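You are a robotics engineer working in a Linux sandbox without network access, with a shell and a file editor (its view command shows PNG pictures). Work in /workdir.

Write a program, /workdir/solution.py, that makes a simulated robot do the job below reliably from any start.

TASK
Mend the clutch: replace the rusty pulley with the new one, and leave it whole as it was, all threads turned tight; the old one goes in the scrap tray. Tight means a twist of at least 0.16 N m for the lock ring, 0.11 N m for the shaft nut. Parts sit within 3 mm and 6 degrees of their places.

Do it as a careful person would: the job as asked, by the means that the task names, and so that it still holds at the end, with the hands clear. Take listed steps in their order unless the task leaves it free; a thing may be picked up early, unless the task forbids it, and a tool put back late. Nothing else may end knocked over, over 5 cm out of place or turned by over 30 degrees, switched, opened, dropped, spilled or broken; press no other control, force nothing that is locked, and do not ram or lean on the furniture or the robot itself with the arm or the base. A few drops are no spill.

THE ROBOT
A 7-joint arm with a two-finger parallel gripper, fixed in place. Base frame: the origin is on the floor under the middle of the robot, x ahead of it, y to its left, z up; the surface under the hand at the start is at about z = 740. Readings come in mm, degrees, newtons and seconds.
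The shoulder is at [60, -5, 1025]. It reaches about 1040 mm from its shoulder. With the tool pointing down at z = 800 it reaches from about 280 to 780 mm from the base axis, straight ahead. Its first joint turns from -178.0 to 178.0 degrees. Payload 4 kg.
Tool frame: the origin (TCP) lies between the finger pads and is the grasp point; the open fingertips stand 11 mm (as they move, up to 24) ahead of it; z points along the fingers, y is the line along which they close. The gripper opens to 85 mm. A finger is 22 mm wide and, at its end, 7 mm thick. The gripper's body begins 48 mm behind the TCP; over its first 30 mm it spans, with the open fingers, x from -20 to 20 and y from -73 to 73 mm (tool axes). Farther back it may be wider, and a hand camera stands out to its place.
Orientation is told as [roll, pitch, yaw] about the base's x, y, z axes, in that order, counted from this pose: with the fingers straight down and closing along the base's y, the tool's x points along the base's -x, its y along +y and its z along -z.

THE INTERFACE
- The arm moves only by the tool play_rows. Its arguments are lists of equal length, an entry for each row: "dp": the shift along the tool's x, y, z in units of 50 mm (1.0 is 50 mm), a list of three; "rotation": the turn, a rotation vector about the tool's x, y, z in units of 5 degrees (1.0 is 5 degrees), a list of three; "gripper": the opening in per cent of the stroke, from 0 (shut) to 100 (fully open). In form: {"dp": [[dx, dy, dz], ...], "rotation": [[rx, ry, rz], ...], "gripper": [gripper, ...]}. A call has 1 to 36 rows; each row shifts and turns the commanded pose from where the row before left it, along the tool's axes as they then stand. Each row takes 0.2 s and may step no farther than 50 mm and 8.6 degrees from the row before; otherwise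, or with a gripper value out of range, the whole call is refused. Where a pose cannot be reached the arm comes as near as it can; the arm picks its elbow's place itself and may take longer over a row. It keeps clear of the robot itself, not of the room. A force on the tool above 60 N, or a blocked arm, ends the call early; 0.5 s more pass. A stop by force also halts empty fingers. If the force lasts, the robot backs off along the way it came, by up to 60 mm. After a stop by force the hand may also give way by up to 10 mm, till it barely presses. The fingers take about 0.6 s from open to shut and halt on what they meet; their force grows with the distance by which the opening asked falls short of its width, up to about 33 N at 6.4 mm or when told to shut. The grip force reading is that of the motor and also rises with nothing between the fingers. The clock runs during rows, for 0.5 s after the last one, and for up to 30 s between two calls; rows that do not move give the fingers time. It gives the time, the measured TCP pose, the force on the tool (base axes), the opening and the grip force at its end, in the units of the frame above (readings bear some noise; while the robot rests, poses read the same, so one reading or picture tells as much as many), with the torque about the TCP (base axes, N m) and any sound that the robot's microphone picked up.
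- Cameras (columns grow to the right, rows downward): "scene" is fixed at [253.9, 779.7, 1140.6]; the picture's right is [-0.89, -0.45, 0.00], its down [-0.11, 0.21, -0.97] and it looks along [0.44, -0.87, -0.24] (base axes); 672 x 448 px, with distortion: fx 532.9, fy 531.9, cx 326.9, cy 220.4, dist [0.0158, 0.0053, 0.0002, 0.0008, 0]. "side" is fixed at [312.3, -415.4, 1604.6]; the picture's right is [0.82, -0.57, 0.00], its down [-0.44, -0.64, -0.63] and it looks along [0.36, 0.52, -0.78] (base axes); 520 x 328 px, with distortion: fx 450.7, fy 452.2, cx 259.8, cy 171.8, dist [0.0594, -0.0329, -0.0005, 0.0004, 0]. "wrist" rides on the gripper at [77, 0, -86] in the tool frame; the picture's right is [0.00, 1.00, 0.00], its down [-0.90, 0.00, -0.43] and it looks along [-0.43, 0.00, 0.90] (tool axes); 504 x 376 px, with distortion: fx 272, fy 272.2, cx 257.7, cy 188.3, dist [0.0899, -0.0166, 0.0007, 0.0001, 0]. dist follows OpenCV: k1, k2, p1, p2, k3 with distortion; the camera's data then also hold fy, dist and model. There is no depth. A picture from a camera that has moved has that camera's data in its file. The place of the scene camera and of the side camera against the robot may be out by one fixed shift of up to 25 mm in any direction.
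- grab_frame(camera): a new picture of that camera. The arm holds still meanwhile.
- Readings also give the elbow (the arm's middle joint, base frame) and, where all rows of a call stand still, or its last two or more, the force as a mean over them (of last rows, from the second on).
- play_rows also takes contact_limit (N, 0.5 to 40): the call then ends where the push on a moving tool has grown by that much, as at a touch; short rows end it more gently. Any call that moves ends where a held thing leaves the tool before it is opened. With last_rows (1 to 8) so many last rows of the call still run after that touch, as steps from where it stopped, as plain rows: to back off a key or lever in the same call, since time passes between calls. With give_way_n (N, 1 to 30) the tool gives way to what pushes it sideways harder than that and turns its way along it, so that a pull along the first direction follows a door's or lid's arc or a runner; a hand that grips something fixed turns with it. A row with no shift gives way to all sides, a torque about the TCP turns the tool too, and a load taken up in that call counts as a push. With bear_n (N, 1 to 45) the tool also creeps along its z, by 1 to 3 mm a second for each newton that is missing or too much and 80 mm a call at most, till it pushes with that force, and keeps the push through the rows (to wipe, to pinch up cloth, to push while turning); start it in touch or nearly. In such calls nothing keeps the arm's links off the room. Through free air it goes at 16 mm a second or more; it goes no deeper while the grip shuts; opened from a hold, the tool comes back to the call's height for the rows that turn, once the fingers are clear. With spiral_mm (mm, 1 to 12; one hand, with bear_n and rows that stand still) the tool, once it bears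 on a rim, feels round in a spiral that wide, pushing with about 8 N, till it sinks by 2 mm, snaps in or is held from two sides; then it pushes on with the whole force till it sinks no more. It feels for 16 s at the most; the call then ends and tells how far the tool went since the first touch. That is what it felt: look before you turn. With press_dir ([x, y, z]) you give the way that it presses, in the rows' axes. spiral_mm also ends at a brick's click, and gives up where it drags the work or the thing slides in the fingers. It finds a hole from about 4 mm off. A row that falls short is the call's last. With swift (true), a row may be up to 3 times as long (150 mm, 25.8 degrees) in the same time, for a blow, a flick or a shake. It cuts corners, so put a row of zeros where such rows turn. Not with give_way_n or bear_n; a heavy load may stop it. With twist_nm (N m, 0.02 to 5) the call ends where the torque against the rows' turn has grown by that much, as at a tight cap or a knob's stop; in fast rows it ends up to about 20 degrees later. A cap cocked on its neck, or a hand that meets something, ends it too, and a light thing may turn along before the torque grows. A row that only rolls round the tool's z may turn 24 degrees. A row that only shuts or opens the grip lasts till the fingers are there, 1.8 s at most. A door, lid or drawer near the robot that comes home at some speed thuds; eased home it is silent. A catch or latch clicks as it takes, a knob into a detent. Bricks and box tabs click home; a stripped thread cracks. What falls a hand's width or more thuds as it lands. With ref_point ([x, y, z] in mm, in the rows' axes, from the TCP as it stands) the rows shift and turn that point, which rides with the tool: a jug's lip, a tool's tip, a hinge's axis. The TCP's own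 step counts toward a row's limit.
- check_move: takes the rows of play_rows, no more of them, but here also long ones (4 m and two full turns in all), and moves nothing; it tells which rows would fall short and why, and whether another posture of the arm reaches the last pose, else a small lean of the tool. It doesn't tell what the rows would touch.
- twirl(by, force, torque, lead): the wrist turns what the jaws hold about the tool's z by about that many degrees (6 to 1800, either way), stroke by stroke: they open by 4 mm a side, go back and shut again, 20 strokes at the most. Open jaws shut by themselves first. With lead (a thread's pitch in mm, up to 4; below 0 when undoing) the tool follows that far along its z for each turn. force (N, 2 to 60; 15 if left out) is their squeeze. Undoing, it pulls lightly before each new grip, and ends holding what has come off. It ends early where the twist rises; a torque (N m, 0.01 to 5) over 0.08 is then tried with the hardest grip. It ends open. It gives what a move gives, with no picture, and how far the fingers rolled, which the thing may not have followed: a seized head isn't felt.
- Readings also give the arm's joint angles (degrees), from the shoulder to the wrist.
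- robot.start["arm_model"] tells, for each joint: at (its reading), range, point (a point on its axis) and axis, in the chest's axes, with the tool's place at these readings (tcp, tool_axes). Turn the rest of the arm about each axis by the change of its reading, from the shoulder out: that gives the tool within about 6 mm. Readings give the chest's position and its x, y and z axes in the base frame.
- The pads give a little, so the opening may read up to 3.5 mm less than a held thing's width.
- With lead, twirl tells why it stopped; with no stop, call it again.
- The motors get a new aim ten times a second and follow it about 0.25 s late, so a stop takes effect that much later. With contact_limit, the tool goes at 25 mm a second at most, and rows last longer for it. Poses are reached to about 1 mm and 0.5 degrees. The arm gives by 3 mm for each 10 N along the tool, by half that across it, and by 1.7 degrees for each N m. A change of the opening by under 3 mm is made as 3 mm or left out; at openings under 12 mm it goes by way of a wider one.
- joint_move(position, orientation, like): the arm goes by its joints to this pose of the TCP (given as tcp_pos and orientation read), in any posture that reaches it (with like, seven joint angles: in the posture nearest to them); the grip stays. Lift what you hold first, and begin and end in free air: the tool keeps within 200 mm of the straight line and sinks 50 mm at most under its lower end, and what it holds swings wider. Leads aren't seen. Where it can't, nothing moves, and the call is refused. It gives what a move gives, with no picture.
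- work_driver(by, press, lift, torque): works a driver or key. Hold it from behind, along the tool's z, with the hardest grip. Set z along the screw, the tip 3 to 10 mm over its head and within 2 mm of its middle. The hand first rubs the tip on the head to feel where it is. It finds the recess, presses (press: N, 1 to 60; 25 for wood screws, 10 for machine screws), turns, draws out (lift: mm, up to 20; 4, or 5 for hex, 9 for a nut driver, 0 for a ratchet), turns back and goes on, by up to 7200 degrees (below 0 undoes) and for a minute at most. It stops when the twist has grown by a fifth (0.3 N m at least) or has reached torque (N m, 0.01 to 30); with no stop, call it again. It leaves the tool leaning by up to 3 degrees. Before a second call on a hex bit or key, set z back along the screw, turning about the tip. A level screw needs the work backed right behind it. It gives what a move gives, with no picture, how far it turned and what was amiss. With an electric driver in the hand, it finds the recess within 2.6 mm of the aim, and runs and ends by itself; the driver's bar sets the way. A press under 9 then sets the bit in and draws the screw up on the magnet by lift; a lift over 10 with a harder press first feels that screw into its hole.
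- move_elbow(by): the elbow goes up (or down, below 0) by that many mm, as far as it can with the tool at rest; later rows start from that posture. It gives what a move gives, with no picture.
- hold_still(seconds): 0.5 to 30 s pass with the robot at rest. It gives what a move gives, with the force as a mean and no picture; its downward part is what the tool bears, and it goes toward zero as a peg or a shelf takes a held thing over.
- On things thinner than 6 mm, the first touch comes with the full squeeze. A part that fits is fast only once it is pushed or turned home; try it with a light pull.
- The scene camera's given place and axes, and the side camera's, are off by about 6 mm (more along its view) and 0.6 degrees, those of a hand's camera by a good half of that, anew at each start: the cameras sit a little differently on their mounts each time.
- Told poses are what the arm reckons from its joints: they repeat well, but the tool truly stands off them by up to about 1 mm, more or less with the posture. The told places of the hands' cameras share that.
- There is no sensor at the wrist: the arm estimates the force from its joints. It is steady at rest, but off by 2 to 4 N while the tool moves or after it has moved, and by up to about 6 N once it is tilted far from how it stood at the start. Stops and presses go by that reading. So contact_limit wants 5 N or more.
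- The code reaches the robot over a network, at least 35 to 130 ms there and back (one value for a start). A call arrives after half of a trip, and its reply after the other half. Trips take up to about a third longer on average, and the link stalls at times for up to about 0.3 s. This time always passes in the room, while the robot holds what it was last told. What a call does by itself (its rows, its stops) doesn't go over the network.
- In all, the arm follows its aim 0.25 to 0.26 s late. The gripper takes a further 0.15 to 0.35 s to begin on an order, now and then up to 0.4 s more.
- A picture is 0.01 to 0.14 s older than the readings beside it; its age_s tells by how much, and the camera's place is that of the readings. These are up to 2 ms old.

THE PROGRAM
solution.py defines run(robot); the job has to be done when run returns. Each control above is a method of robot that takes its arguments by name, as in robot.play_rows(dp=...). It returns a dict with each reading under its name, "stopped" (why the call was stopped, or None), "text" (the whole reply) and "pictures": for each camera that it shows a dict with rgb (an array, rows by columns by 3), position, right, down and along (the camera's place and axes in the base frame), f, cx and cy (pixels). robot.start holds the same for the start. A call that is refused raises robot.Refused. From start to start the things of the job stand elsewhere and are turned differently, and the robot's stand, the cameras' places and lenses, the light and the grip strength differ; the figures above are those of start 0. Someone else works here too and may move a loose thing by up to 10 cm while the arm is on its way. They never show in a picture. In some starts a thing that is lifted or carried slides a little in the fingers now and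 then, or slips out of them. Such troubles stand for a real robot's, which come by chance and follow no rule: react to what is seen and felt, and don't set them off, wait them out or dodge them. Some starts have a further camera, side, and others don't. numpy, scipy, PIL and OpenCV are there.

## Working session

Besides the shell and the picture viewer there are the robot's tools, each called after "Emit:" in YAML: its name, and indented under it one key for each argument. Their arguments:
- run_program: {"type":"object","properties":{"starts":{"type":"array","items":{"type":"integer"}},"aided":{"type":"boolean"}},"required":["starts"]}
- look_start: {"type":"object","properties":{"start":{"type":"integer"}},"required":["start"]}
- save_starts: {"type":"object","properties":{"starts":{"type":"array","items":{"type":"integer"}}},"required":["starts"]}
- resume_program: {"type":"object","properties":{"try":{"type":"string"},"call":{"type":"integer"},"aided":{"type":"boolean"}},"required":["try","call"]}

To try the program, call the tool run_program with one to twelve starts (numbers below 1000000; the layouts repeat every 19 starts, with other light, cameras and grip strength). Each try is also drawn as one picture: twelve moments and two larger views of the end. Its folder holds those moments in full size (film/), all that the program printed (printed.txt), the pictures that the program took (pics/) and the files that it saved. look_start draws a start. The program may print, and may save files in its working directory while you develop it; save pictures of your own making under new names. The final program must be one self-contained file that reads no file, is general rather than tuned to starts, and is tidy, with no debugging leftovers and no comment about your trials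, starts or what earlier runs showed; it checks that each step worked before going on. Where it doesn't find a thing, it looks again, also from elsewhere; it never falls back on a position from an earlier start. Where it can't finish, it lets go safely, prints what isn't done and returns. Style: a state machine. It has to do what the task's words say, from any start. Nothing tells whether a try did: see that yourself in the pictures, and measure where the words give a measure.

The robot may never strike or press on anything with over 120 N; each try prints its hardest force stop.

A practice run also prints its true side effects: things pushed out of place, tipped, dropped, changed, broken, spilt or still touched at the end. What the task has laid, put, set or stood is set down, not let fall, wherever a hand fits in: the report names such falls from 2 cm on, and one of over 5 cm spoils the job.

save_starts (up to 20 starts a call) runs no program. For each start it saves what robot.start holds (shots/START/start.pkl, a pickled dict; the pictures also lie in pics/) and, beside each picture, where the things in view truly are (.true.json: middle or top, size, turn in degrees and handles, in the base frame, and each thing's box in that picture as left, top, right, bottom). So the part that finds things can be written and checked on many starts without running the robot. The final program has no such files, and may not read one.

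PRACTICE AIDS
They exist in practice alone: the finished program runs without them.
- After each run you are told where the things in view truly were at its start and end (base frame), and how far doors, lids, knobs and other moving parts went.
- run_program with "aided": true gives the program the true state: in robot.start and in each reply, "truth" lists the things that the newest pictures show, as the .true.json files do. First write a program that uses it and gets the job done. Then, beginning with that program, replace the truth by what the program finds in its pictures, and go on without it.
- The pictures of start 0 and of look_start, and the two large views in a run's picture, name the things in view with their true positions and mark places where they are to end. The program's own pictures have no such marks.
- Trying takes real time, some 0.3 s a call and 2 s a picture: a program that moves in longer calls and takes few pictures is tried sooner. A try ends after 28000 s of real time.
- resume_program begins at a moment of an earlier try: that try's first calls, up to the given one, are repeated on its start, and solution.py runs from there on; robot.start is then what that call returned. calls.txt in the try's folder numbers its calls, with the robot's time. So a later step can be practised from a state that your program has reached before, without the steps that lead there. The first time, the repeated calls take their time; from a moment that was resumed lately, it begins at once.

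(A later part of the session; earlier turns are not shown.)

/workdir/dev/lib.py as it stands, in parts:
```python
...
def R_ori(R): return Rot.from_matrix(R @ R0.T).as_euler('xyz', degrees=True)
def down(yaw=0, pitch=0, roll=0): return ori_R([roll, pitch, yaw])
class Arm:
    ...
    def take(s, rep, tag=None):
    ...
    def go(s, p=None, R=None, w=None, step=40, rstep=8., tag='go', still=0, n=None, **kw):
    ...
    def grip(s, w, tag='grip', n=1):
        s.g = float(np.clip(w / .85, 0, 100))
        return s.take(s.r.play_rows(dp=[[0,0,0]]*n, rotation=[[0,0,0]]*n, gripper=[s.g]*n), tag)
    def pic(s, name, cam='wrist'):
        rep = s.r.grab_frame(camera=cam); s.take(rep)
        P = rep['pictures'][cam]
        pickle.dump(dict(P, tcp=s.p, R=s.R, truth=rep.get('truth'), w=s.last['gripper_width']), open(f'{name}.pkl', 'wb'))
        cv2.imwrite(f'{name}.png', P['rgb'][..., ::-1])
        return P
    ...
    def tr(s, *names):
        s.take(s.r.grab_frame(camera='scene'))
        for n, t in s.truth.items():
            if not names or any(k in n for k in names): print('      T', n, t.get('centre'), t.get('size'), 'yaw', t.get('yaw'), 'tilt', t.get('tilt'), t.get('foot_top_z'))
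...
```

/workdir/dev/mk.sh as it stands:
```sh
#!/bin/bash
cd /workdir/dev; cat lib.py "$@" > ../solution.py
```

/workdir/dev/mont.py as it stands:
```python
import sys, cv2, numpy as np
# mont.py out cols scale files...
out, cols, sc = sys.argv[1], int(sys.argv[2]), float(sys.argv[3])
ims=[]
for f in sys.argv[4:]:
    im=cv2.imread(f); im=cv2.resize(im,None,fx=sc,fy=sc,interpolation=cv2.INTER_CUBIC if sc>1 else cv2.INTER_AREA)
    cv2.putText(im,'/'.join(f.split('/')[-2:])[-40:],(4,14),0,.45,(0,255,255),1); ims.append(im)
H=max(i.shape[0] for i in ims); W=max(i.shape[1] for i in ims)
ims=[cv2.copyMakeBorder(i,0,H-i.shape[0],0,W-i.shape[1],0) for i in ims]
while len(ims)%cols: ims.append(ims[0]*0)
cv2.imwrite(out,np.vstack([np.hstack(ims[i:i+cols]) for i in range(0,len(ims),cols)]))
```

Emit:
resume_program:
  try: "005_start0"
  call: 86
  aided: true

```text
start 0: the program ran to its end; ended at 471 s after 43 calls; force stops 0; side effects: none; picture: runs/006_start0/film.png
truly, at the start (base frame, mm): new pulley middle [725.0, 283.0, 762.0], turned 34.0 degrees; drive plate middle [661.0, 30.0, 893.0], turned -90.0 degrees; shaft nut middle [661.0, 30.0, 911.0], turned -90.0 degrees; rusty pulley middle [661.0, 30.0, 866.0], turned -90.0 degrees; scrap tray top [681.0, -185.0, 753.0], turned -90.0 degrees
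truly, at the end (base frame, mm): new pulley middle [725.0, 283.0, 762.0], turned 34.0 degrees; drive plate middle [480.0, -91.0, 760.0], turned -90.0 degrees; lock ring middle [540.0, 221.0, 753.0], turned 90.0 degrees; shaft nut middle [561.0, 151.0, 753.0], turned 30.0 degrees; rusty pulley middle [660.0, 30.0, 866.0], turned -95.0 degrees; scrap tray top [681.0, -185.0, 753.0], turned -90.0 degrees; small compressor middle [660.0, 30.0, 833.0], turned -90.0 degrees; clutch repair board middle [646.0, 30.0, 744.0], turned -90.0 degrees; clutch leaflet middle [911.0, 30.0, 873.0], turned -90.0 degrees; scrap tray middle [681.0, -185.0, 763.0], turned -90.0 degrees
2] o=[0.2, -45.0, -0.2] F=[0.5, -0.1, 2.1] T=[0.05, 0.3, -0.01] w=85.1 gf=0.1 stop=None
[go] t=448.6 p=[585.9, 30.1, 849.3] o=[0.3, -54.6, 0.0] F=[0.7, 0.9, 3.0] T=[-0.03, 0.48, -0.09] w=85.1 gf=0.0 stop=None
[go] t=450.6 p=[570.2, 30.8, 950.6] o=[-0.3, -30.3, 0.0] F=[0.6, -1.3, 2.5] T=[0.1, 0.41, 0.06] w=85.1 gf=0.2 stop=None
[go] t=452.4 p=[661.6, 29.5, 939.5] o=[-0.2, 0.1, -0.3] F=[-0.2, -0.9, 0.7] T=[-0.02, -0.05, 0.14] w=85.1 gf=0.0 stop=None
[go] t=453.6 p=[696.8, 29.9, 940.5] o=[0.1, -0.3, 0.2] F=[0.9, 0.9, 1.8] T=[-0.13, 0.15, 0.03] w=85.1 gf=0.1 stop=None
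[go] t=455.1 p=[697.0, 29.9, 899.4] o=[0.1, -0.1, 0.2] F=[-0.2, -1.3, 2.9] T=[0.06, 0.05, 0.04] w=85.1 gf=0.1 stop=None
[go] t=457.6 p=[696.9, 30.1, 868.5] o=[0.1, 0.0, -0.3] F=[0.3, -0.2, 1.7] T=[-0.08, 0.22, 0.02] w=85.1 gf=0.1 stop=None
[grip] t=459.5 p=[703.4, 29.3, 871.2] o=[0.0, -0.6, -0.6] F=[16.9, 0.1, 2.1] T=[-0.08, -0.07, 0.07] w=70.3 gf=32.0 stop=None
      T rusty pulley [661.0, 30.0, 866.0] [96.0, 96.0, 26.0] yaw -92.0 tilt 0 [853.0, 879.0]
[go] t=461.4 p=[703.2, 29.3, 871.7] o=[0.0, -0.6, -0.6] F=[17.3, 0.3, -7.6] T=[-0.07, -0.15, -0.04] w=69.9 gf=31.4 stop=None
      T rusty pulley [660.0, 30.0, 866.0] [96.0, 96.0, 26.0] yaw -92.0 tilt 0 [853.0, 879.0]
[go] t=463.9 p=[714.6, 27.2, 889.4] o=[-0.2, -2.8, -1.1] F=[19.1, -2.6, -6.0] T=[0.03, -0.01, 0.04] w=0.0 gf=23.2 stop=stopped in row 6: the held thing left the tool; the commanded pose is now the measured one
      T rusty pulley [657.0, 30.0, 868.0] [96.0, 96.0, 26.0] yaw -94.0 tilt 3 [853.0, 884.0]
[go] t=465.6 p=[717.8, 27.4, 893.3] o=[0.0, -3.5, -1.1] F=[11.5, -0.7, -2.3] T=[0.09, -0.04, 0.04] w=0.0 gf=23.8 stop=stopped in row 4: the held thing left the tool; the commanded pose is now the measured one
      T rusty pulley [660.0, 30.0, 866.0] [96.0, 96.0, 26.0] yaw -95.0 tilt 0 [853.0, 879.0]
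[go] t=467.5 p=[717.3, 27.3, 900.2] o=[-0.1, -3.4, -1.1] F=[9.2, -1.8, -3.2] T=[0.14, -0.27, -0.04] w=0.0 gf=23.4 stop=None
      T rusty pulley [660.0, 30.0, 866.0] [96.0, 96.0, 26.0] yaw -95.0 tilt 1 [852.0, 880.0]
[go] t=469.5 p=[713.8, 27.6, 911.1] o=[-0.1, -2.8, -1.0] F=[-0.2, -0.2, 1.1] T=[0.0, 0.18, -0.09] w=0.0 gf=23.5 stop=None
      T rusty pulley [660.0, 30.0, 866.0] [96.0, 96.0, 26.0] yaw -95.0 tilt 0 [853.0, 879.0]
[go] t=471.3 p=[713.6, 27.6, 918.9] o=[-0.1, -2.8, -1.0] F=[-0.1, 0.0, 1.3] T=[-0.19, 0.16, -0.06] w=0.0 gf=23.7 stop=None
      T rusty pulley [660.0, 30.0, 866.0] [96.0, 96.0, 26.0] yaw -95.0 tilt 0 [853.0, 879.0]
```

```bash
cd /workdir/runs/006*; head -18 printed.txt; python3 /workdir/dev/mont.py /tmp/a.png 3 1.2 s[0134].png t1.png t5.png
```

```text
[go] t=433.2 p=[661.2, 30.5, 965.2] o=[0.0, 0.1, -1.0] F=[0.5, -0.5, 1.6] T=[-0.09, 0.0, -0.1] w=42.2 gf=32.5 stop=None
[go] t=434.9 p=[539.4, 219.3, 969.9] o=[-0.2, 0.1, 0.2] F=[-0.2, 0.0, -0.5] T=[-0.19, 0.11, 0.11] w=42.2 gf=32.4 stop=None
[go] t=436.9 p=[540.0, 220.4, 789.3] o=[-0.1, 0.1, 0.2] F=[0.4, 0.1, 1.3] T=[-0.22, 0.12, -0.03] w=42.2 gf=33.0 stop=None
[go] t=439.0 p=[540.0, 221.1, 774.7] o=[-0.2, 0.1, 0.2] F=[0.3, -1.4, 1.6] T=[-0.01, 0.27, -0.05] w=42.2 gf=32.5 stop=stopped in row 8: the force on the tool changed by as much as was asked; the commanded pose now lies on the row's line, as far along as the tool got
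      T lock ring [540.0, 221.0, 753.0] [42.0, 42.0, 9.0] yaw 90.0 tilt 0 [749.0, 758.0]
[go] t=440.2 p=[540.3, 221.0, 775.5] o=[-0.1, 0.1, 0.2] F=[0.6, -0.8, 0.7] T=[-0.05, 0.25, -0.02] w=42.2 gf=32.8 stop=None
[grip] t=441.5 p=[540.4, 220.7, 775.6] o=[-0.1, 0.1, 0.2] F=[-0.3, -1.1, 0.8] T=[0.0, 0.11, -0.03] w=59.7 gf=0.1 stop=None
[go] t=442.3 p=[540.2, 220.0, 805.6] o=[-0.1, 0.1, 0.2] F=[-0.5, 0.2, 0.1] T=[-0.12, 0.07, -0.1] w=59.7 gf=0.2 stop=None
      T lock ring [540.0, 221.0, 753.0] [42.0, 42.0, 9.0] yaw 90.0 tilt 0 [749.0, 758.0]
[go] t=443.9 p=[520.4, 149.6, 959.7] o=[0.0, 0.0, 0.2] F=[0.3, -0.1, 3.1] T=[-0.21, 0.16, 0.1] w=85.1 gf=0.0 stop=None
[go] t=447.4 p=[570.5, 30.5, 930.2] o=[0.2, -45.0, -0.2] F=[0.5, -0.1, 2.1] T=[0.05, 0.3, -0.01] w=85.1 gf=0.1 stop=None
[go] t=448.6 p=[585.9, 30.1, 849.3] o=[0.3, -54.6, 0.0] F=[0.7, 0.9, 3.0] T=[-0.03, 0.48, -0.09] w=85.1 gf=0.0 stop=None
[go] t=450.6 p=[570.2, 30.8, 950.6] o=[-0.3, -30.3, 0.0] F=[0.6, -1.3, 2.5] T=[0.1, 0.41, 0.06] w=85.1 gf=0.2 stop=None
[go] t=452.4 p=[661.6, 29.5, 939.5] o=[-0.2, 0.1, -0.3] F=[-0.2, -0.9, 0.7] T=[-0.02, -0.05, 0.14] w=85.1 gf=0.0 stop=None
[go] t=453.6 p=[696.8, 29.9, 940.5] o=[0.1, -0.3, 0.2] F=[0.9, 0.9, 1.8] T=[-0.13, 0.15, 0.03] w=85.1 gf=0.1 stop=None
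[go] t=455.1 p=[697.0, 29.9, 899.4] o=[0.1, -0.1, 0.2] F=[-0.2, -1.3, 2.9] T=[0.06, 0.05, 0.04] w=85.1 gf=0.1 stop=None
[go] t=457.6 p=[696.9, 30.1, 868.5] o=[0.1, 0.0, -0.3] F=[0.3, -0.2, 1.7] T=[-0.08, 0.22, 0.02] w=85.1 gf=0.1 stop=None
[grip] t=459.5 p=[703.4, 29.3, 871.2] o=[0.0, -0.6, -0.6] F=[16.9, 0.1, 2.1] T=[-0.08, -0.07, 0.07] w=70.3 gf=32.0 stop=None
```

View /tmp/a.png

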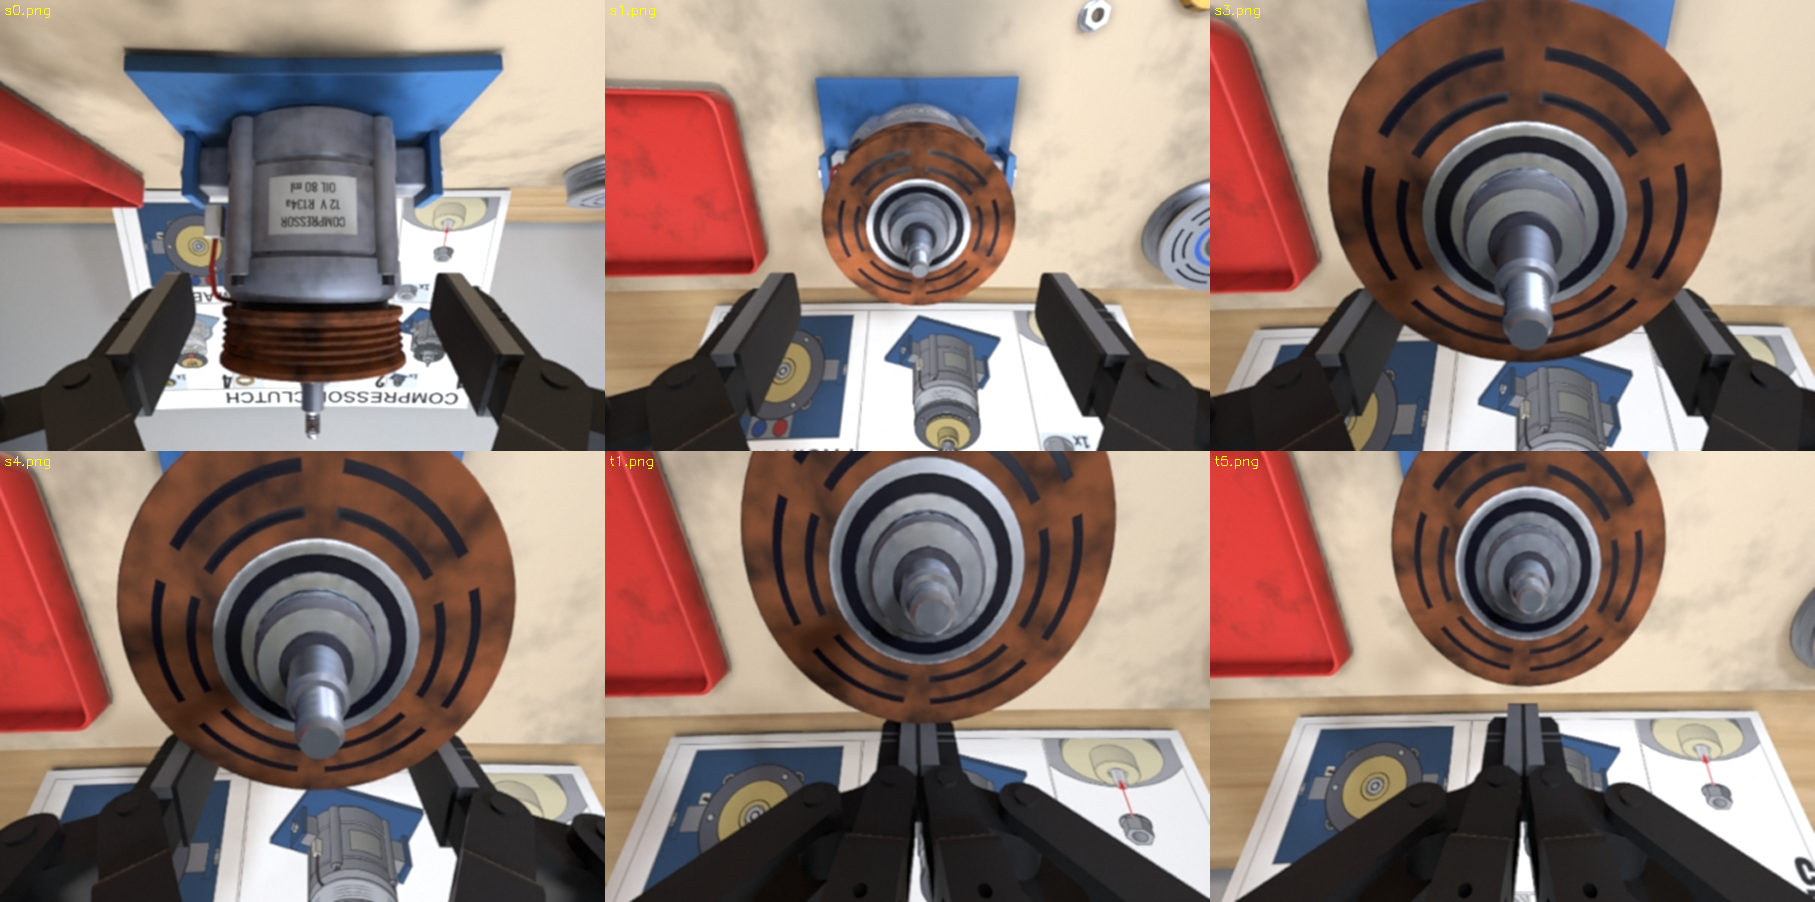

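```bash
cd /workdir/dev; cat > geo.py <<'EOF'
import pickle, numpy as np, cv2
def proj(P, X):
    X = np.asarray(X, float); d = X - P['position']
    z = d @ P['along']; x = d @ P['right'] / z; y = d @ P['down'] / z
    k1, k2, p1, p2, k3 = P['dist']; r2 = x*x + y*y; k = 1 + k1*r2 + k2*r2*r2 + k3*r2**3
    return np.stack([P['f']*(x*k + 2*p1*x*y + p2*(r2+2*x*x)) + P['cx'], P['fy']*(y*k + p1*(r2+2*y*y) + 2*p2*x*y) + P['cy']], -1)
def ortho(P, o, u, v, ur, vr, s):
    U, V = np.meshgrid(np.arange(ur[0], ur[1], 1/s), np.arange(vr[0], vr[1], 1/s))
    X = np.array(o, float) + U[..., None]*np.array(u, float) + V[..., None]*np.array(v, float)
    m = proj(P, X).astype(np.float32)
    return cv2.remap(P['rgb'], m[..., 0], m[..., 1], cv2.INTER_CUBIC)
def load(f): return pickle.load(open(f, 'rb'))
EOF
python3 - <<'EOF'
from geo import *
out=[]
for f,x in (('../runs/006_start0/s0.pkl',661-46),('../runs/006_start0/s0.pkl',661-10)):
    P=load(f); print(P['position'])
    im=ortho(P,[x,30,0],[0,-1,0],[0,0,-1],(-65,65),(-925,-815),7)[...,::-1].copy()
    for z in range(820,925,10):
        cv2.line(im,(0,(925-z)*7),(30,(925-z)*7),(0,0,255),1); cv2.putText(im,str(z),(32,(925-z)*7+4),0,.45,(0,0,255),1)
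    for y in range(-60,61,10): cv2.line(im,((y+65)*7,0),((y+65)*7,20),(0,0,255),1)
    out.append(im)
cv2.imwrite('/tmp/a.png',np.hstack(out))
EOF
cat > e6.py <<'EOF'
def run(robot):
    a = Arm(robot)
    def N():
        a.tr('new'); return np.array(a.truth['new pulley']['centre'], float) * [1, 1, 0]
    n = N(); Y = down(90); d = np.array([0, 1., 0])
    a.go([500, 230, 1000], Y)
    for k, (w, z) in enumerate([(81, 766), (0, 766), (78, 766), (81, 775)]):
        print('=== trial', w, z)
        a.go(n + 42 * d + [0, 0, 830], Y, w=85, still=2, tag=None)
        a.go(n + 42 * d + [0, 0, z], Y, still=2, tag=None)
        a.go(n + 26 * d + [0, 0, z], Y, step=1, still=3); n = N(); a.pic(f'a{k}')
        a.grip(w, n=3); n = N(); a.pic(f'b{k}')
        a.go(a.p + [0, 0, 8], step=1, still=3); n = N(); a.pic(f'c{k}')
        a.go(a.p - [0, 0, 8], step=1, still=3, tag=None); a.grip(85, tag=None); 
        a.go(a.p + 8 * d, tag=None); a.go(a.p + [0, 0, 60], tag=None); n = N()
EOF
./mk.sh e6.py
```

```text
[470.9  30.9 836.8]
[470.9  30.9 836.8]
```

View /tmp/a.png

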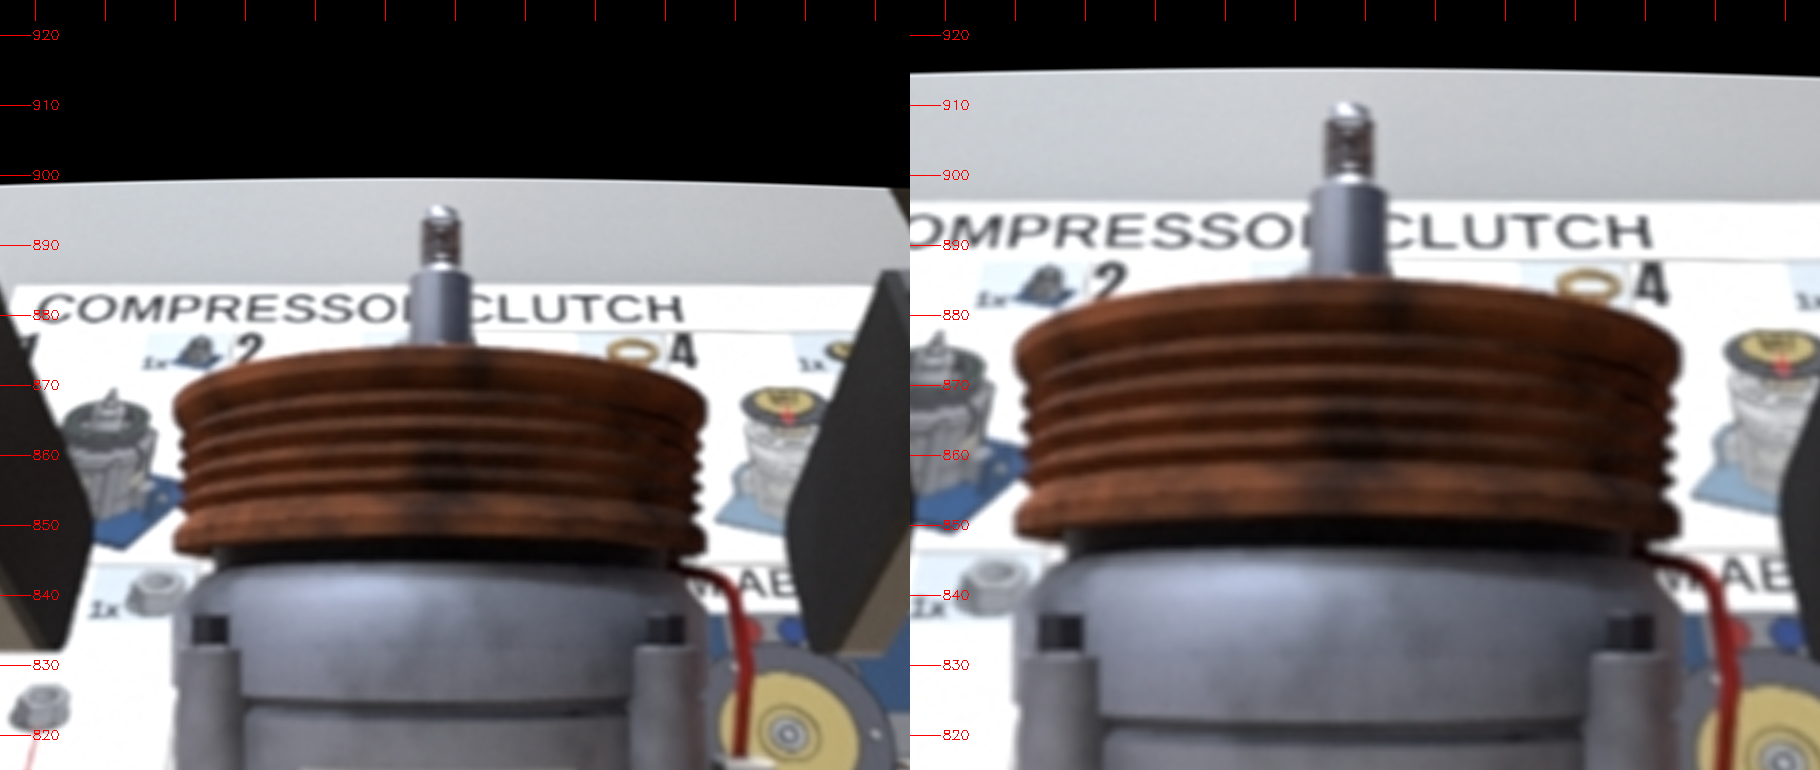

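Emit:
run_program:
  starts: [6]
  aided: true

```text
start 6: the program ran to its end; ended at 180 s after 81 calls; force stops 0; side effects: none; picture: runs/007_start6/film.png
truly, at the start (base frame, mm): new pulley middle [591.0, 187.0, 762.0], turned 126.0 degrees; drive plate middle [661.0, 30.0, 893.0], turned -90.0 degrees; shaft nut middle [661.0, 30.0, 911.0], turned -90.0 degrees; rusty pulley middle [661.0, 30.0, 866.0], turned -90.0 degrees; scrap tray top [681.0, -185.0, 753.0], turned -90.0 degrees
truly, at the end (base frame, mm): new pulley middle [591.0, 190.0, 762.0], turned 125.0 degrees; drive plate middle [661.0, 30.0, 893.0], turned -90.0 degrees; shaft nut middle [661.0, 30.0, 911.0], turned -90.0 degrees; rusty pulley middle [661.0, 30.0, 866.0], turned -90.0 degrees; scrap tray top [681.0, -185.0, 753.0], turned -90.0 degrees; small compressor middle [661.0, 30.0, 833.0], turned -90.0 degrees; clutch repair board middle [646.0, 30.0, 744.0], turned -90.0 degrees; clutch leaflet middle [911.0, 30.0, 873.0], turned -90.0 degrees; scrap tray middle [681.0, -185.0, 763.0], turned -90.0 degrees
-1.5] T=[-0.46, -0.03, -0.23] w=0.0 gf=27.8 stop=None
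      T new pulley [591.0, 187.0, 762.0] [96.0, 96.0, 26.0] yaw 125.0 tilt 0 [749.0, 775.0]
      T new pulley [591.0, 187.0, 762.0] [96.0, 96.0, 26.0] yaw 126.0 tilt 0 [749.0, 775.0]
=== trial 78 766
[go] t=119.3 p=[542.6, 166.6, 828.0] o=[0.9, 2.3, 69.0] F=[-1.3, -0.8, 0.2] T=[0.14, -0.3, -0.07] w=85.1 gf=0.1 stop=None
[go] t=127.0 p=[545.0, 164.7, 803.2] o=[0.5, 1.9, 69.0] F=[1.9, -0.6, 3.1] T=[0.17, 0.25, -0.14] w=85.1 gf=0.1 stop=None
[go] t=134.8 p=[553.9, 148.9, 783.8] o=[0.0, 1.7, 66.7] F=[1.7, 5.0, 9.2] T=[-0.13, -0.68, 0.07] w=86.4 gf=2.2 stop=None
[go] t=136.6 p=[554.6, 148.1, 783.7] o=[-0.1, 1.6, 66.3] F=[2.4, 6.1, 11.0] T=[-0.35, -0.64, 0.04] w=86.0 gf=0.4 stop=None
      T new pulley [591.0, 187.0, 762.0] [96.0, 96.0, 26.0] yaw 126.0 tilt 0 [749.0, 775.0]
[grip] t=138.3 p=[556.0, 144.7, 782.9] o=[0.0, 2.0, 65.7] F=[6.7, 0.3, 9.9] T=[-0.01, -0.12, -0.06] w=81.2 gf=6.7 stop=None
      T new pulley [591.0, 187.0, 762.0] [96.0, 96.0, 26.0] yaw 126.0 tilt 0 [749.0, 775.0]
[go] t=141.2 p=[552.4, 145.6, 785.4] o=[1.0, 2.4, 65.9] F=[0.6, 2.0, 1.8] T=[0.04, -0.3, -0.17] w=79.6 gf=1.6 stop=None
      T new pulley [591.0, 187.0, 762.0] [96.0, 96.0, 26.0] yaw 126.0 tilt 0 [749.0, 775.0]
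      T new pulley [591.0, 190.0, 762.0] [96.0, 96.0, 26.0] yaw 125.0 tilt 0 [749.0, 775.0]
=== trial 81 775
[go] t=154.3 p=[550.6, 162.1, 826.0] o=[0.4, 2.2, 67.8] F=[-0.2, 2.0, 2.1] T=[-0.11, -0.06, -0.12] w=85.1 gf=0.1 stop=None
      > out of reach, approached as far as the arm can: row 15 (row 15: joint 6, 7 at its end (1 is at the shoulder); short by 3.0 mm and 1.0 degrees)
[go] t=162.8 p=[553.3, 156.8, 805.5] o=[0.3, 2.4, 66.9] F=[0.1, 0.8, 0.7] T=[-0.28, 0.08, -0.26] w=85.1 gf=0.1 stop=None
[go] t=168.8 p=[556.7, 150.9, 792.7] o=[0.3, 2.5, 65.9] F=[1.3, 2.2, 2.5] T=[-0.25, 0.07, -0.16] w=85.1 gf=0.0 stop=None
      T new pulley [591.0, 190.0, 762.0] [96.0, 96.0, 26.0] yaw 125.0 tilt 0 [749.0, 775.0]
[grip] t=170.7 p=[556.7, 150.9, 792.6] o=[0.3, 2.6, 65.9] F=[1.3, 2.4, 2.5] T=[-0.27, 0.06, -0.16] w=81.2 gf=0.1 stop=None
      T new pulley [591.0, 190.0, 762.0] [96.0, 96.0, 26.0] yaw 125.0 tilt 0 [749.0, 775.0]
[go] t=174.3 p=[556.8, 149.9, 798.1] o=[0.4, 2.4, 65.8] F=[-0.5, 0.2, 1.3] T=[-0.04, -0.1, -0.22] w=81.2 gf=0.1 stop=None
      T new pulley [591.0, 190.0, 762.0] [96.0, 96.0, 26.0] yaw 125.0 tilt 0 [749.0, 775.0]
      T new pulley [591.0, 190.0, 762.0] [96.0, 96.0, 26.0] yaw 125.0 tilt 0 [749.0, 775.0]
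```

```bash
cd /workdir/runs/007*; head -14 printed.txt; python3 /workdir/dev/mont.py /tmp/a.png 3 1 [abc]0.png [abc]1.png
```

```text
      T new pulley [591.0, 187.0, 762.0] [96.0, 96.0, 26.0] yaw 126.0 tilt 0 [749.0, 775.0]
[go] t=3.6 p=[479.3, 218.7, 1022.8] o=[-0.2, -0.3, 78.2] F=[-0.7, -1.0, -0.2] T=[0.24, 0.0, -0.08] w=85.1 gf=0.0 stop=None
      > out of reach, approached as far as the arm can: row 11 (row 11: joint 6, 7 at its end (1 is at the shoulder); short by 12.0 mm and 4.0 degrees)
=== trial 81 766
[go] t=12.9 p=[498.0, 218.9, 961.3] o=[-1.0, -0.9, 79.1] F=[-1.4, 0.0, 1.3] T=[-0.03, -0.3, -0.05] w=85.1 gf=0.0 stop=None
[go] t=20.6 p=[505.1, 217.4, 930.8] o=[-1.7, -0.8, 79.6] F=[-0.1, 1.2, 1.9] T=[-0.29, -0.07, 0.03] w=85.1 gf=0.0 stop=None
[go] t=29.2 p=[511.5, 216.1, 901.1] o=[-2.3, -1.0, 79.4] F=[-1.5, 0.2, 0.2] T=[-0.16, -0.08, 0.03] w=85.1 gf=0.1 stop=None
[go] t=36.9 p=[520.7, 199.4, 878.1] o=[-1.0, -0.2, 76.2] F=[-0.8, 2.4, 1.2] T=[-0.35, -0.08, 0.0] w=85.1 gf=0.0 stop=None
[go] t=44.7 p=[526.9, 180.8, 855.1] o=[0.6, 0.8, 73.3] F=[-1.7, 2.2, 0.5] T=[-0.28, -0.19, -0.09] w=85.1 gf=0.0 stop=None
[go] t=53.2 p=[531.3, 174.7, 825.2] o=[0.4, 0.9, 72.3] F=[-0.8, -0.7, 1.4] T=[0.09, 0.07, -0.01] w=85.1 gf=0.1 stop=None
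[go] t=61.0 p=[536.0, 159.3, 795.0] o=[0.7, 1.5, 69.7] F=[-0.9, -0.8, 0.0] T=[0.23, -0.15, -0.05] w=85.1 gf=0.0 stop=None
[go] t=61.8 p=[536.1, 159.3, 795.1] o=[0.7, 1.5, 69.8] F=[-1.0, -0.8, 0.3] T=[0.24, -0.17, -0.04] w=85.1 gf=0.1 stop=None
      T new pulley [591.0, 187.0, 762.0] [96.0, 96.0, 26.0] yaw 126.0 tilt 0 [749.0, 775.0]
[grip] t=63.1 p=[536.2, 159.3, 795.2] o=[1.0, 1.8, 69.8] F=[-0.8, -0.1, 0.5] T=[-0.12, -0.11, -0.2] w=81.2 gf=0.1 stop=None
```

View /tmp/a.png

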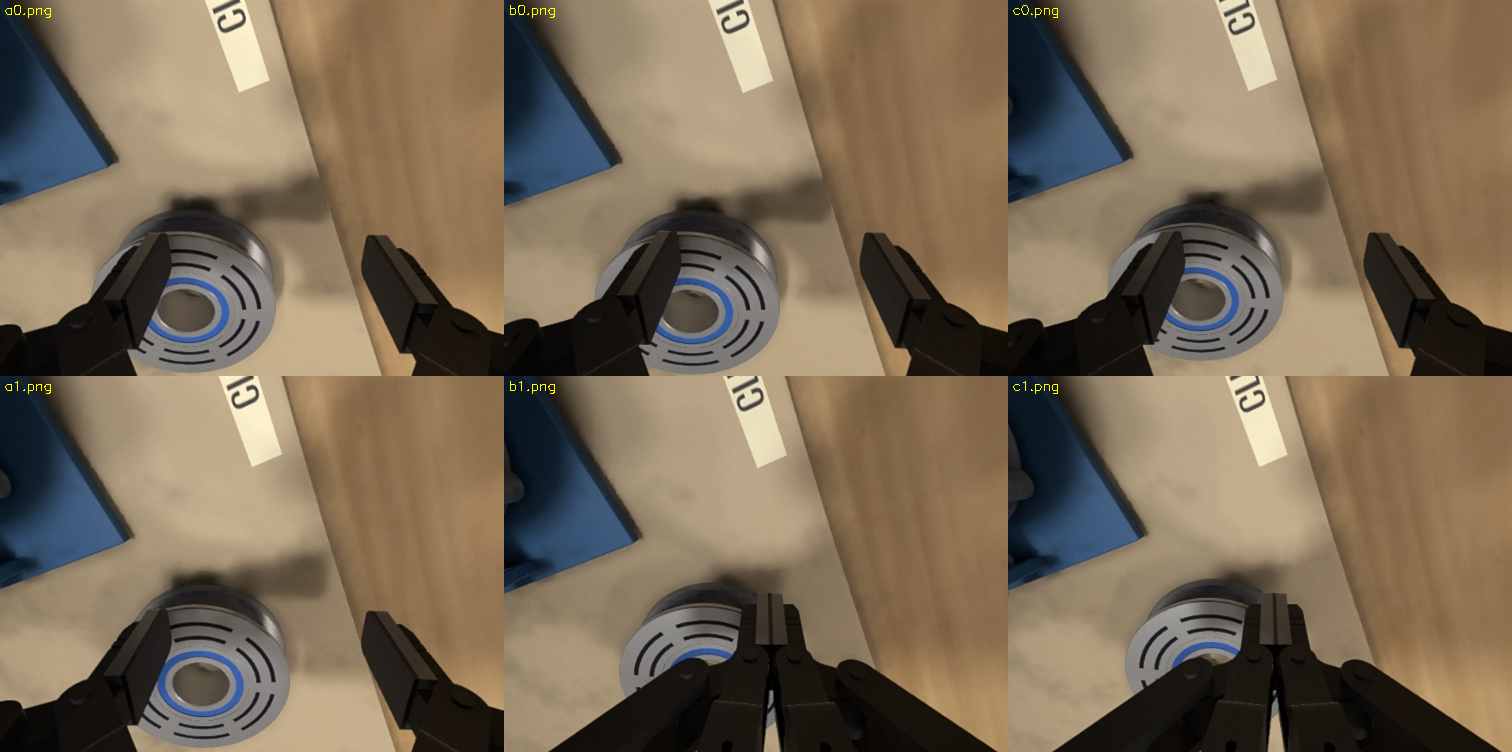

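```bash
cd /workdir/dev; cat >> lib.py <<'EOF'
    def jm(s, p, R, like=None, tag='jm'):
        if like is None:
            az = math.degrees(math.atan2(p[1], p[0] - 60)); yaw = R_ori(R)[2]
            like = [az, 40, 0, 65, 0, 75, (yaw - az) % 360 - 180]
        rep = s.take(s.r.joint_move(position=[float(x) for x in p], orientation=[float(x) for x in R_ori(R)], like=[float(x) for x in like]), tag)
        print('      q', rep['joint angles'])
        return rep
EOF
cat > kin.py <<'EOF'
import pickle, numpy as np
from scipy.spatial.transform import Rotation as Rot
from scipy.optimize import least_squares
from lib import *
st = pickle.load(open('/workdir/shots/0/start.pkl','rb')); M = st['arm_model']; CH = np.array(st['chest position'])
def fk(q):
    R = np.eye(3); t = np.zeros(3); pts = []
    for i in range(7):
        a = np.array(M['axis'][i]); a /= np.linalg.norm(a); p = np.array(M['point'][i])
        pts.append(R @ p + t + CH)
        Ri = Rot.from_rotvec(a * np.radians(q[i] - M['at'][i])).as_matrix()
        t = t + R @ (p - Ri @ p); R = R @ Ri
    return R @ np.array(M['tcp']) + t + CH, R @ np.array(M['tool_axes']).T, np.array(pts)
def ik(p, R, q0, w=.02):
    lo, hi = np.array(M['range']).T
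    def f(q):
        a, b, _ = fk(q); return np.r_[a - p, 5 * np.degrees(Rot.from_matrix(b.T @ R).as_rotvec()), w * (q - q0)]
    r = least_squares(f, np.clip(q0, lo + 1, hi - 1), bounds=(lo, hi))
    return r.x, np.linalg.norm(r.fun[:6])
if __name__ == '__main__':
    for s in (3, 9, 12):
        d = pickle.load(open(f'/workdir/shots/{s}/start.pkl','rb')); print(fk(d['joint angles'])[0], d['tcp_pos'])
    for z in (770, 800, 850, 900, 950, 1000, 1050):
        r = 650
        while ik(np.array([r, 0, z]), down(180), np.array([0, 50, 0, 40, 0, 80, 0]))[1] < .5: r += 5
        print(z, r)
EOF
python3 kin.py
sed -i 's/Y = down(90); d = np.array(\[0, 1., 0\])/Y = down(180); d = np.array([-1., 0, 0])/; s/a.go(\[500, 230, 1000\], Y)/a.jm([500, 200, 1000], Y)/' e6.py; ./mk.sh e6.py
```

```text
[ 458.02575607  263.66742289 1077.45111724] [457.9, 264.0, 1077.3]
[ 376.22075655    4.97488818 1203.71486152] [376.2, 5.4, 1203.6]
[ 376.16640627   -3.41178622 1130.77634661] [376.4, -3.2, 1130.8]
770 795
800 795
850 785
900 775
950 760
1000 740
1050 720
```

Emit:
run_program:
  starts: [6]
  aided: true

```text
start 6: the program ran to its end; ended at 79 s after 66 calls; force stops 0; side effects: none; picture: runs/008_start6/film.png
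truly, at the start (base frame, mm): new pulley middle [591.0, 187.0, 762.0], turned 126.0 degrees; drive plate middle [661.0, 30.0, 893.0], turned -90.0 degrees; shaft nut middle [661.0, 30.0, 911.0], turned -90.0 degrees; rusty pulley middle [661.0, 30.0, 866.0], turned -90.0 degrees; scrap tray top [681.0, -185.0, 753.0], turned -90.0 degrees
truly, at the end (base frame, mm): new pulley middle [662.0, 186.0, 762.0], turned 129.0 degrees; drive plate middle [661.0, 30.0, 893.0], turned -90.0 degrees; shaft nut middle [661.0, 30.0, 911.0], turned -90.0 degrees; rusty pulley middle [661.0, 30.0, 866.0], turned -90.0 degrees; scrap tray top [681.0, -185.0, 753.0], turned -90.0 degrees; small compressor middle [661.0, 30.0, 833.0], turned -90.0 degrees; clutch repair board middle [646.0, 30.0, 744.0], turned -90.0 degrees; clutch leaflet middle [911.0, 30.0, 873.0], turned -90.0 degrees; scrap tray middle [681.0, -185.0, 763.0], turned -90.0 degrees
0, 96.0, 26.0] yaw 124.0 tilt 0 [749.0, 775.0]
=== trial 0 766
[go] t=35.4 p=[578.7, 186.7, 766.0] o=[0.2, 0.1, -179.5] F=[-8.3, 0.1, 2.0] T=[-0.19, -0.57, 0.14] w=85.7 gf=1.2 stop=None
      T new pulley [610.0, 187.0, 762.0] [96.0, 96.0, 26.0] yaw 125.0 tilt 0 [749.0, 775.0]
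[grip] t=37.2 p=[578.8, 186.6, 766.4] o=[0.2, -0.2, -179.4] F=[-8.5, 0.3, 3.1] T=[-0.37, -0.52, 0.1] w=85.1 gf=35.9 stop=None
      T new pulley [610.0, 187.0, 762.0] [96.0, 96.0, 26.0] yaw 125.0 tilt 0 [749.0, 775.0]
[go] t=39.2 p=[576.7, 188.0, 773.2] o=[0.3, -0.4, -179.5] F=[-4.8, 1.8, 1.1] T=[-0.32, -0.25, -0.04] w=0.0 gf=31.1 stop=stopped in row 6: the held thing left the tool; the commanded pose is now the measured one
      T new pulley [636.0, 187.0, 762.0] [96.0, 96.0, 26.0] yaw 132.0 tilt 0 [749.0, 775.0]
      T new pulley [636.0, 187.0, 762.0] [96.0, 96.0, 26.0] yaw 131.0 tilt 0 [749.0, 775.0]
=== trial 78 766
[go] t=53.0 p=[607.5, 187.0, 765.5] o=[0.2, -0.3, -179.6] F=[-6.4, 0.3, 0.6] T=[-0.19, -0.44, -0.12] w=85.7 gf=0.3 stop=None
      T new pulley [640.0, 187.0, 762.0] [96.0, 96.0, 26.0] yaw 132.0 tilt 0 [749.0, 775.0]
[grip] t=54.7 p=[607.4, 187.8, 766.5] o=[0.0, -0.5, -179.9] F=[-6.1, -0.1, 3.4] T=[0.06, -0.06, -0.06] w=77.2 gf=6.5 stop=None
      T new pulley [646.0, 188.0, 762.0] [96.0, 96.0, 26.0] yaw 131.0 tilt 0 [749.0, 775.0]
[go] t=57.7 p=[610.0, 187.5, 774.4] o=[-0.1, -0.1, -179.9] F=[0.1, 0.4, -0.2] T=[-0.01, -0.09, 0.0] w=78.5 gf=0.0 stop=None
      T new pulley [649.0, 187.0, 762.0] [96.0, 96.0, 26.0] yaw 132.0 tilt 0 [749.0, 775.0]
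      T new pulley [649.0, 187.0, 762.0] [96.0, 96.0, 26.0] yaw 132.0 tilt 0 [749.0, 775.0]
=== trial 81 775
[go] t=70.5 p=[620.7, 187.2, 774.6] o=[-0.2, -0.4, -179.9] F=[-5.8, 1.5, 2.0] T=[-0.49, -0.26, 0.02] w=85.7 gf=0.1 stop=None
      T new pulley [653.0, 187.0, 762.0] [96.0, 96.0, 26.0] yaw 131.0 tilt 0 [749.0, 775.0]
[grip] t=72.0 p=[621.5, 187.3, 775.0] o=[0.0, -0.3, -180.0] F=[-5.9, 2.8, 1.6] T=[-0.48, -0.38, 0.01] w=82.8 gf=18.4 stop=None
      T new pulley [656.0, 188.0, 762.0] [96.0, 96.0, 26.0] yaw 128.0 tilt 0 [749.0, 775.0]
[go] t=73.5 p=[623.2, 186.6, 778.8] o=[0.1, 0.0, -180.0] F=[-6.2, 0.8, -1.5] T=[-0.29, -0.66, -0.25] w=77.9 gf=0.8 stop=stopped in row 5: the held thing left the tool; the commanded pose is now the measured one
      T new pulley [662.0, 186.0, 762.0] [96.0, 96.0, 26.0] yaw 129.0 tilt 0 [749.0, 775.0]
      T new pulley [662.0, 186.0, 762.0] [96.0, 96.0, 26.0] yaw 129.0 tilt 0 [749.0, 775.0]
```

```bash
cd /workdir/runs/008*; head -14 printed.txt; python3 /workdir/dev/mont.py /tmp/a.png 3 1 [abc]0.png [abc]1.png
```

```text
      T new pulley [591.0, 187.0, 762.0] [96.0, 96.0, 26.0] yaw 126.0 tilt 0 [749.0, 775.0]
[jm] t=10.1 p=[499.7, 200.0, 999.9] o=[0.3, -0.1, -179.7] F=[-1.7, 0.5, -0.2] T=[-0.2, -0.21, 0.1] w=85.1 gf=0.0 stop=None
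      q [15.6, 26.9, -13.9, 81.0, 6.7, 73.2, -29.8]
=== trial 81 766
[go] t=17.8 p=[563.3, 187.5, 765.7] o=[0.0, -0.2, 179.9] F=[-5.4, 2.0, 2.6] T=[-0.52, -0.11, -0.03] w=85.7 gf=0.4 stop=None
      T new pulley [594.0, 187.0, 762.0] [96.0, 96.0, 26.0] yaw 125.0 tilt 0 [749.0, 775.0]
[grip] t=19.6 p=[563.6, 187.4, 766.0] o=[0.0, -0.4, -180.0] F=[-5.1, 1.0, 2.9] T=[-0.02, -0.13, 0.03] w=85.1 gf=21.0 stop=None
      T new pulley [595.0, 187.0, 762.0] [96.0, 96.0, 26.0] yaw 125.0 tilt 0 [749.0, 775.0]
[go] t=22.2 p=[567.1, 187.4, 775.9] o=[0.2, 0.1, 179.9] F=[-2.3, -1.6, -1.5] T=[0.07, -0.61, -0.26] w=82.4 gf=2.1 stop=stopped in row 11: the held thing left the tool; the commanded pose is now the measured one
      T new pulley [607.0, 187.0, 762.0] [96.0, 96.0, 26.0] yaw 124.0 tilt 0 [749.0, 775.0]
      T new pulley [607.0, 187.0, 762.0] [96.0, 96.0, 26.0] yaw 124.0 tilt 0 [749.0, 775.0]
=== trial 0 766
[go] t=35.4 p=[578.7, 186.7, 766.0] o=[0.2, 0.1, -179.5] F=[-8.3, 0.1, 2.0] T=[-0.19, -0.57, 0.14] w=85.7 gf=1.2 stop=None
      T new pulley [610.0, 187.0, 762.0] [96.0, 96.0, 26.0] yaw 125.0 tilt 0 [749.0, 775.0]
```

View /tmp/a.png

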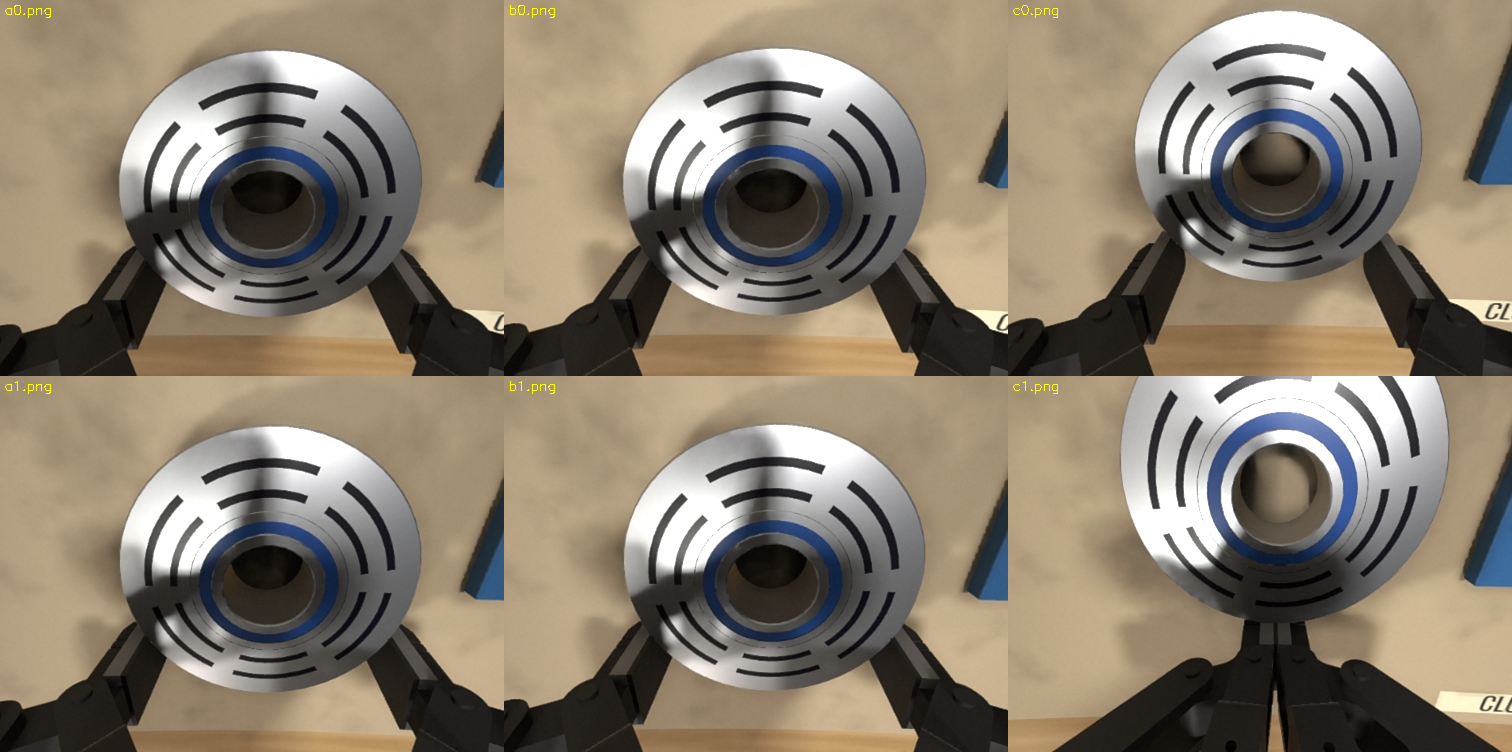

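```bash
cd /workdir/dev; sed -n '86,106p' ../runs/006*/calls.txt | tr '\n' ';'; cat > e7.py <<'EOF'
def run(robot):
    a = Arm(robot)
    C = np.array([661, 30, 0.]); Y = down(180); d = np.array([-1., 0, 0])
    a.go([520, 100, 1020]); a.jm([560, 30, 1020], Y)
    for k, (push, z) in enumerate([(5, 860), (9, 860)]):
        print('=== trial', push, z)
        a.go(C + 38 * d + [0, 0, 940], Y, w=85, still=2, tag=None)
        a.go(C + 38 * d + [0, 0, z], Y, still=3, step=15)
        a.go(C + 26 * d + [0, 0, z], Y, step=.6, contact_limit=push); a.tr('rusty'); a.pic(f'a{k}')
        a.grip(0, n=3); a.tr('rusty'); a.pic(f'b{k}')
        for i in range(9):
            r = a.go(a.p + [0, 0, 5], step=1, still=2); a.tr('rusty'); a.pic(f'c{k}{i}')
            if r['stopped'] or r['gripper_width'] < 75: break
        a.grip(85, tag=None)
        a.go(a.p + 8 * d, tag=None); a.go(a.p + [0, 0, 60], tag=None); a.tr('rusty')
EOF
./mk.sh e7.py
```

```text
86 431.6 s grab_frame;87 433.2 s play_rows;88 434.9 s play_rows;89 436.9 s play_rows;90 439.0 s play_rows;91 439.0 s grab_frame;92 440.2 s play_rows;93 441.5 s play_rows;94 442.3 s play_rows;95 442.3 s grab_frame;96 442.4 s grab_frame;97 443.9 s play_rows;98 447.4 s play_rows;99 448.6 s play_rows;100 448.6 s grab_frame;101 450.6 s play_rows;102 452.4 s play_rows;103 452.5 s grab_frame;104 453.6 s play_rows;105 453.7 s grab_frame;106 455.1 s play_rows;
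```

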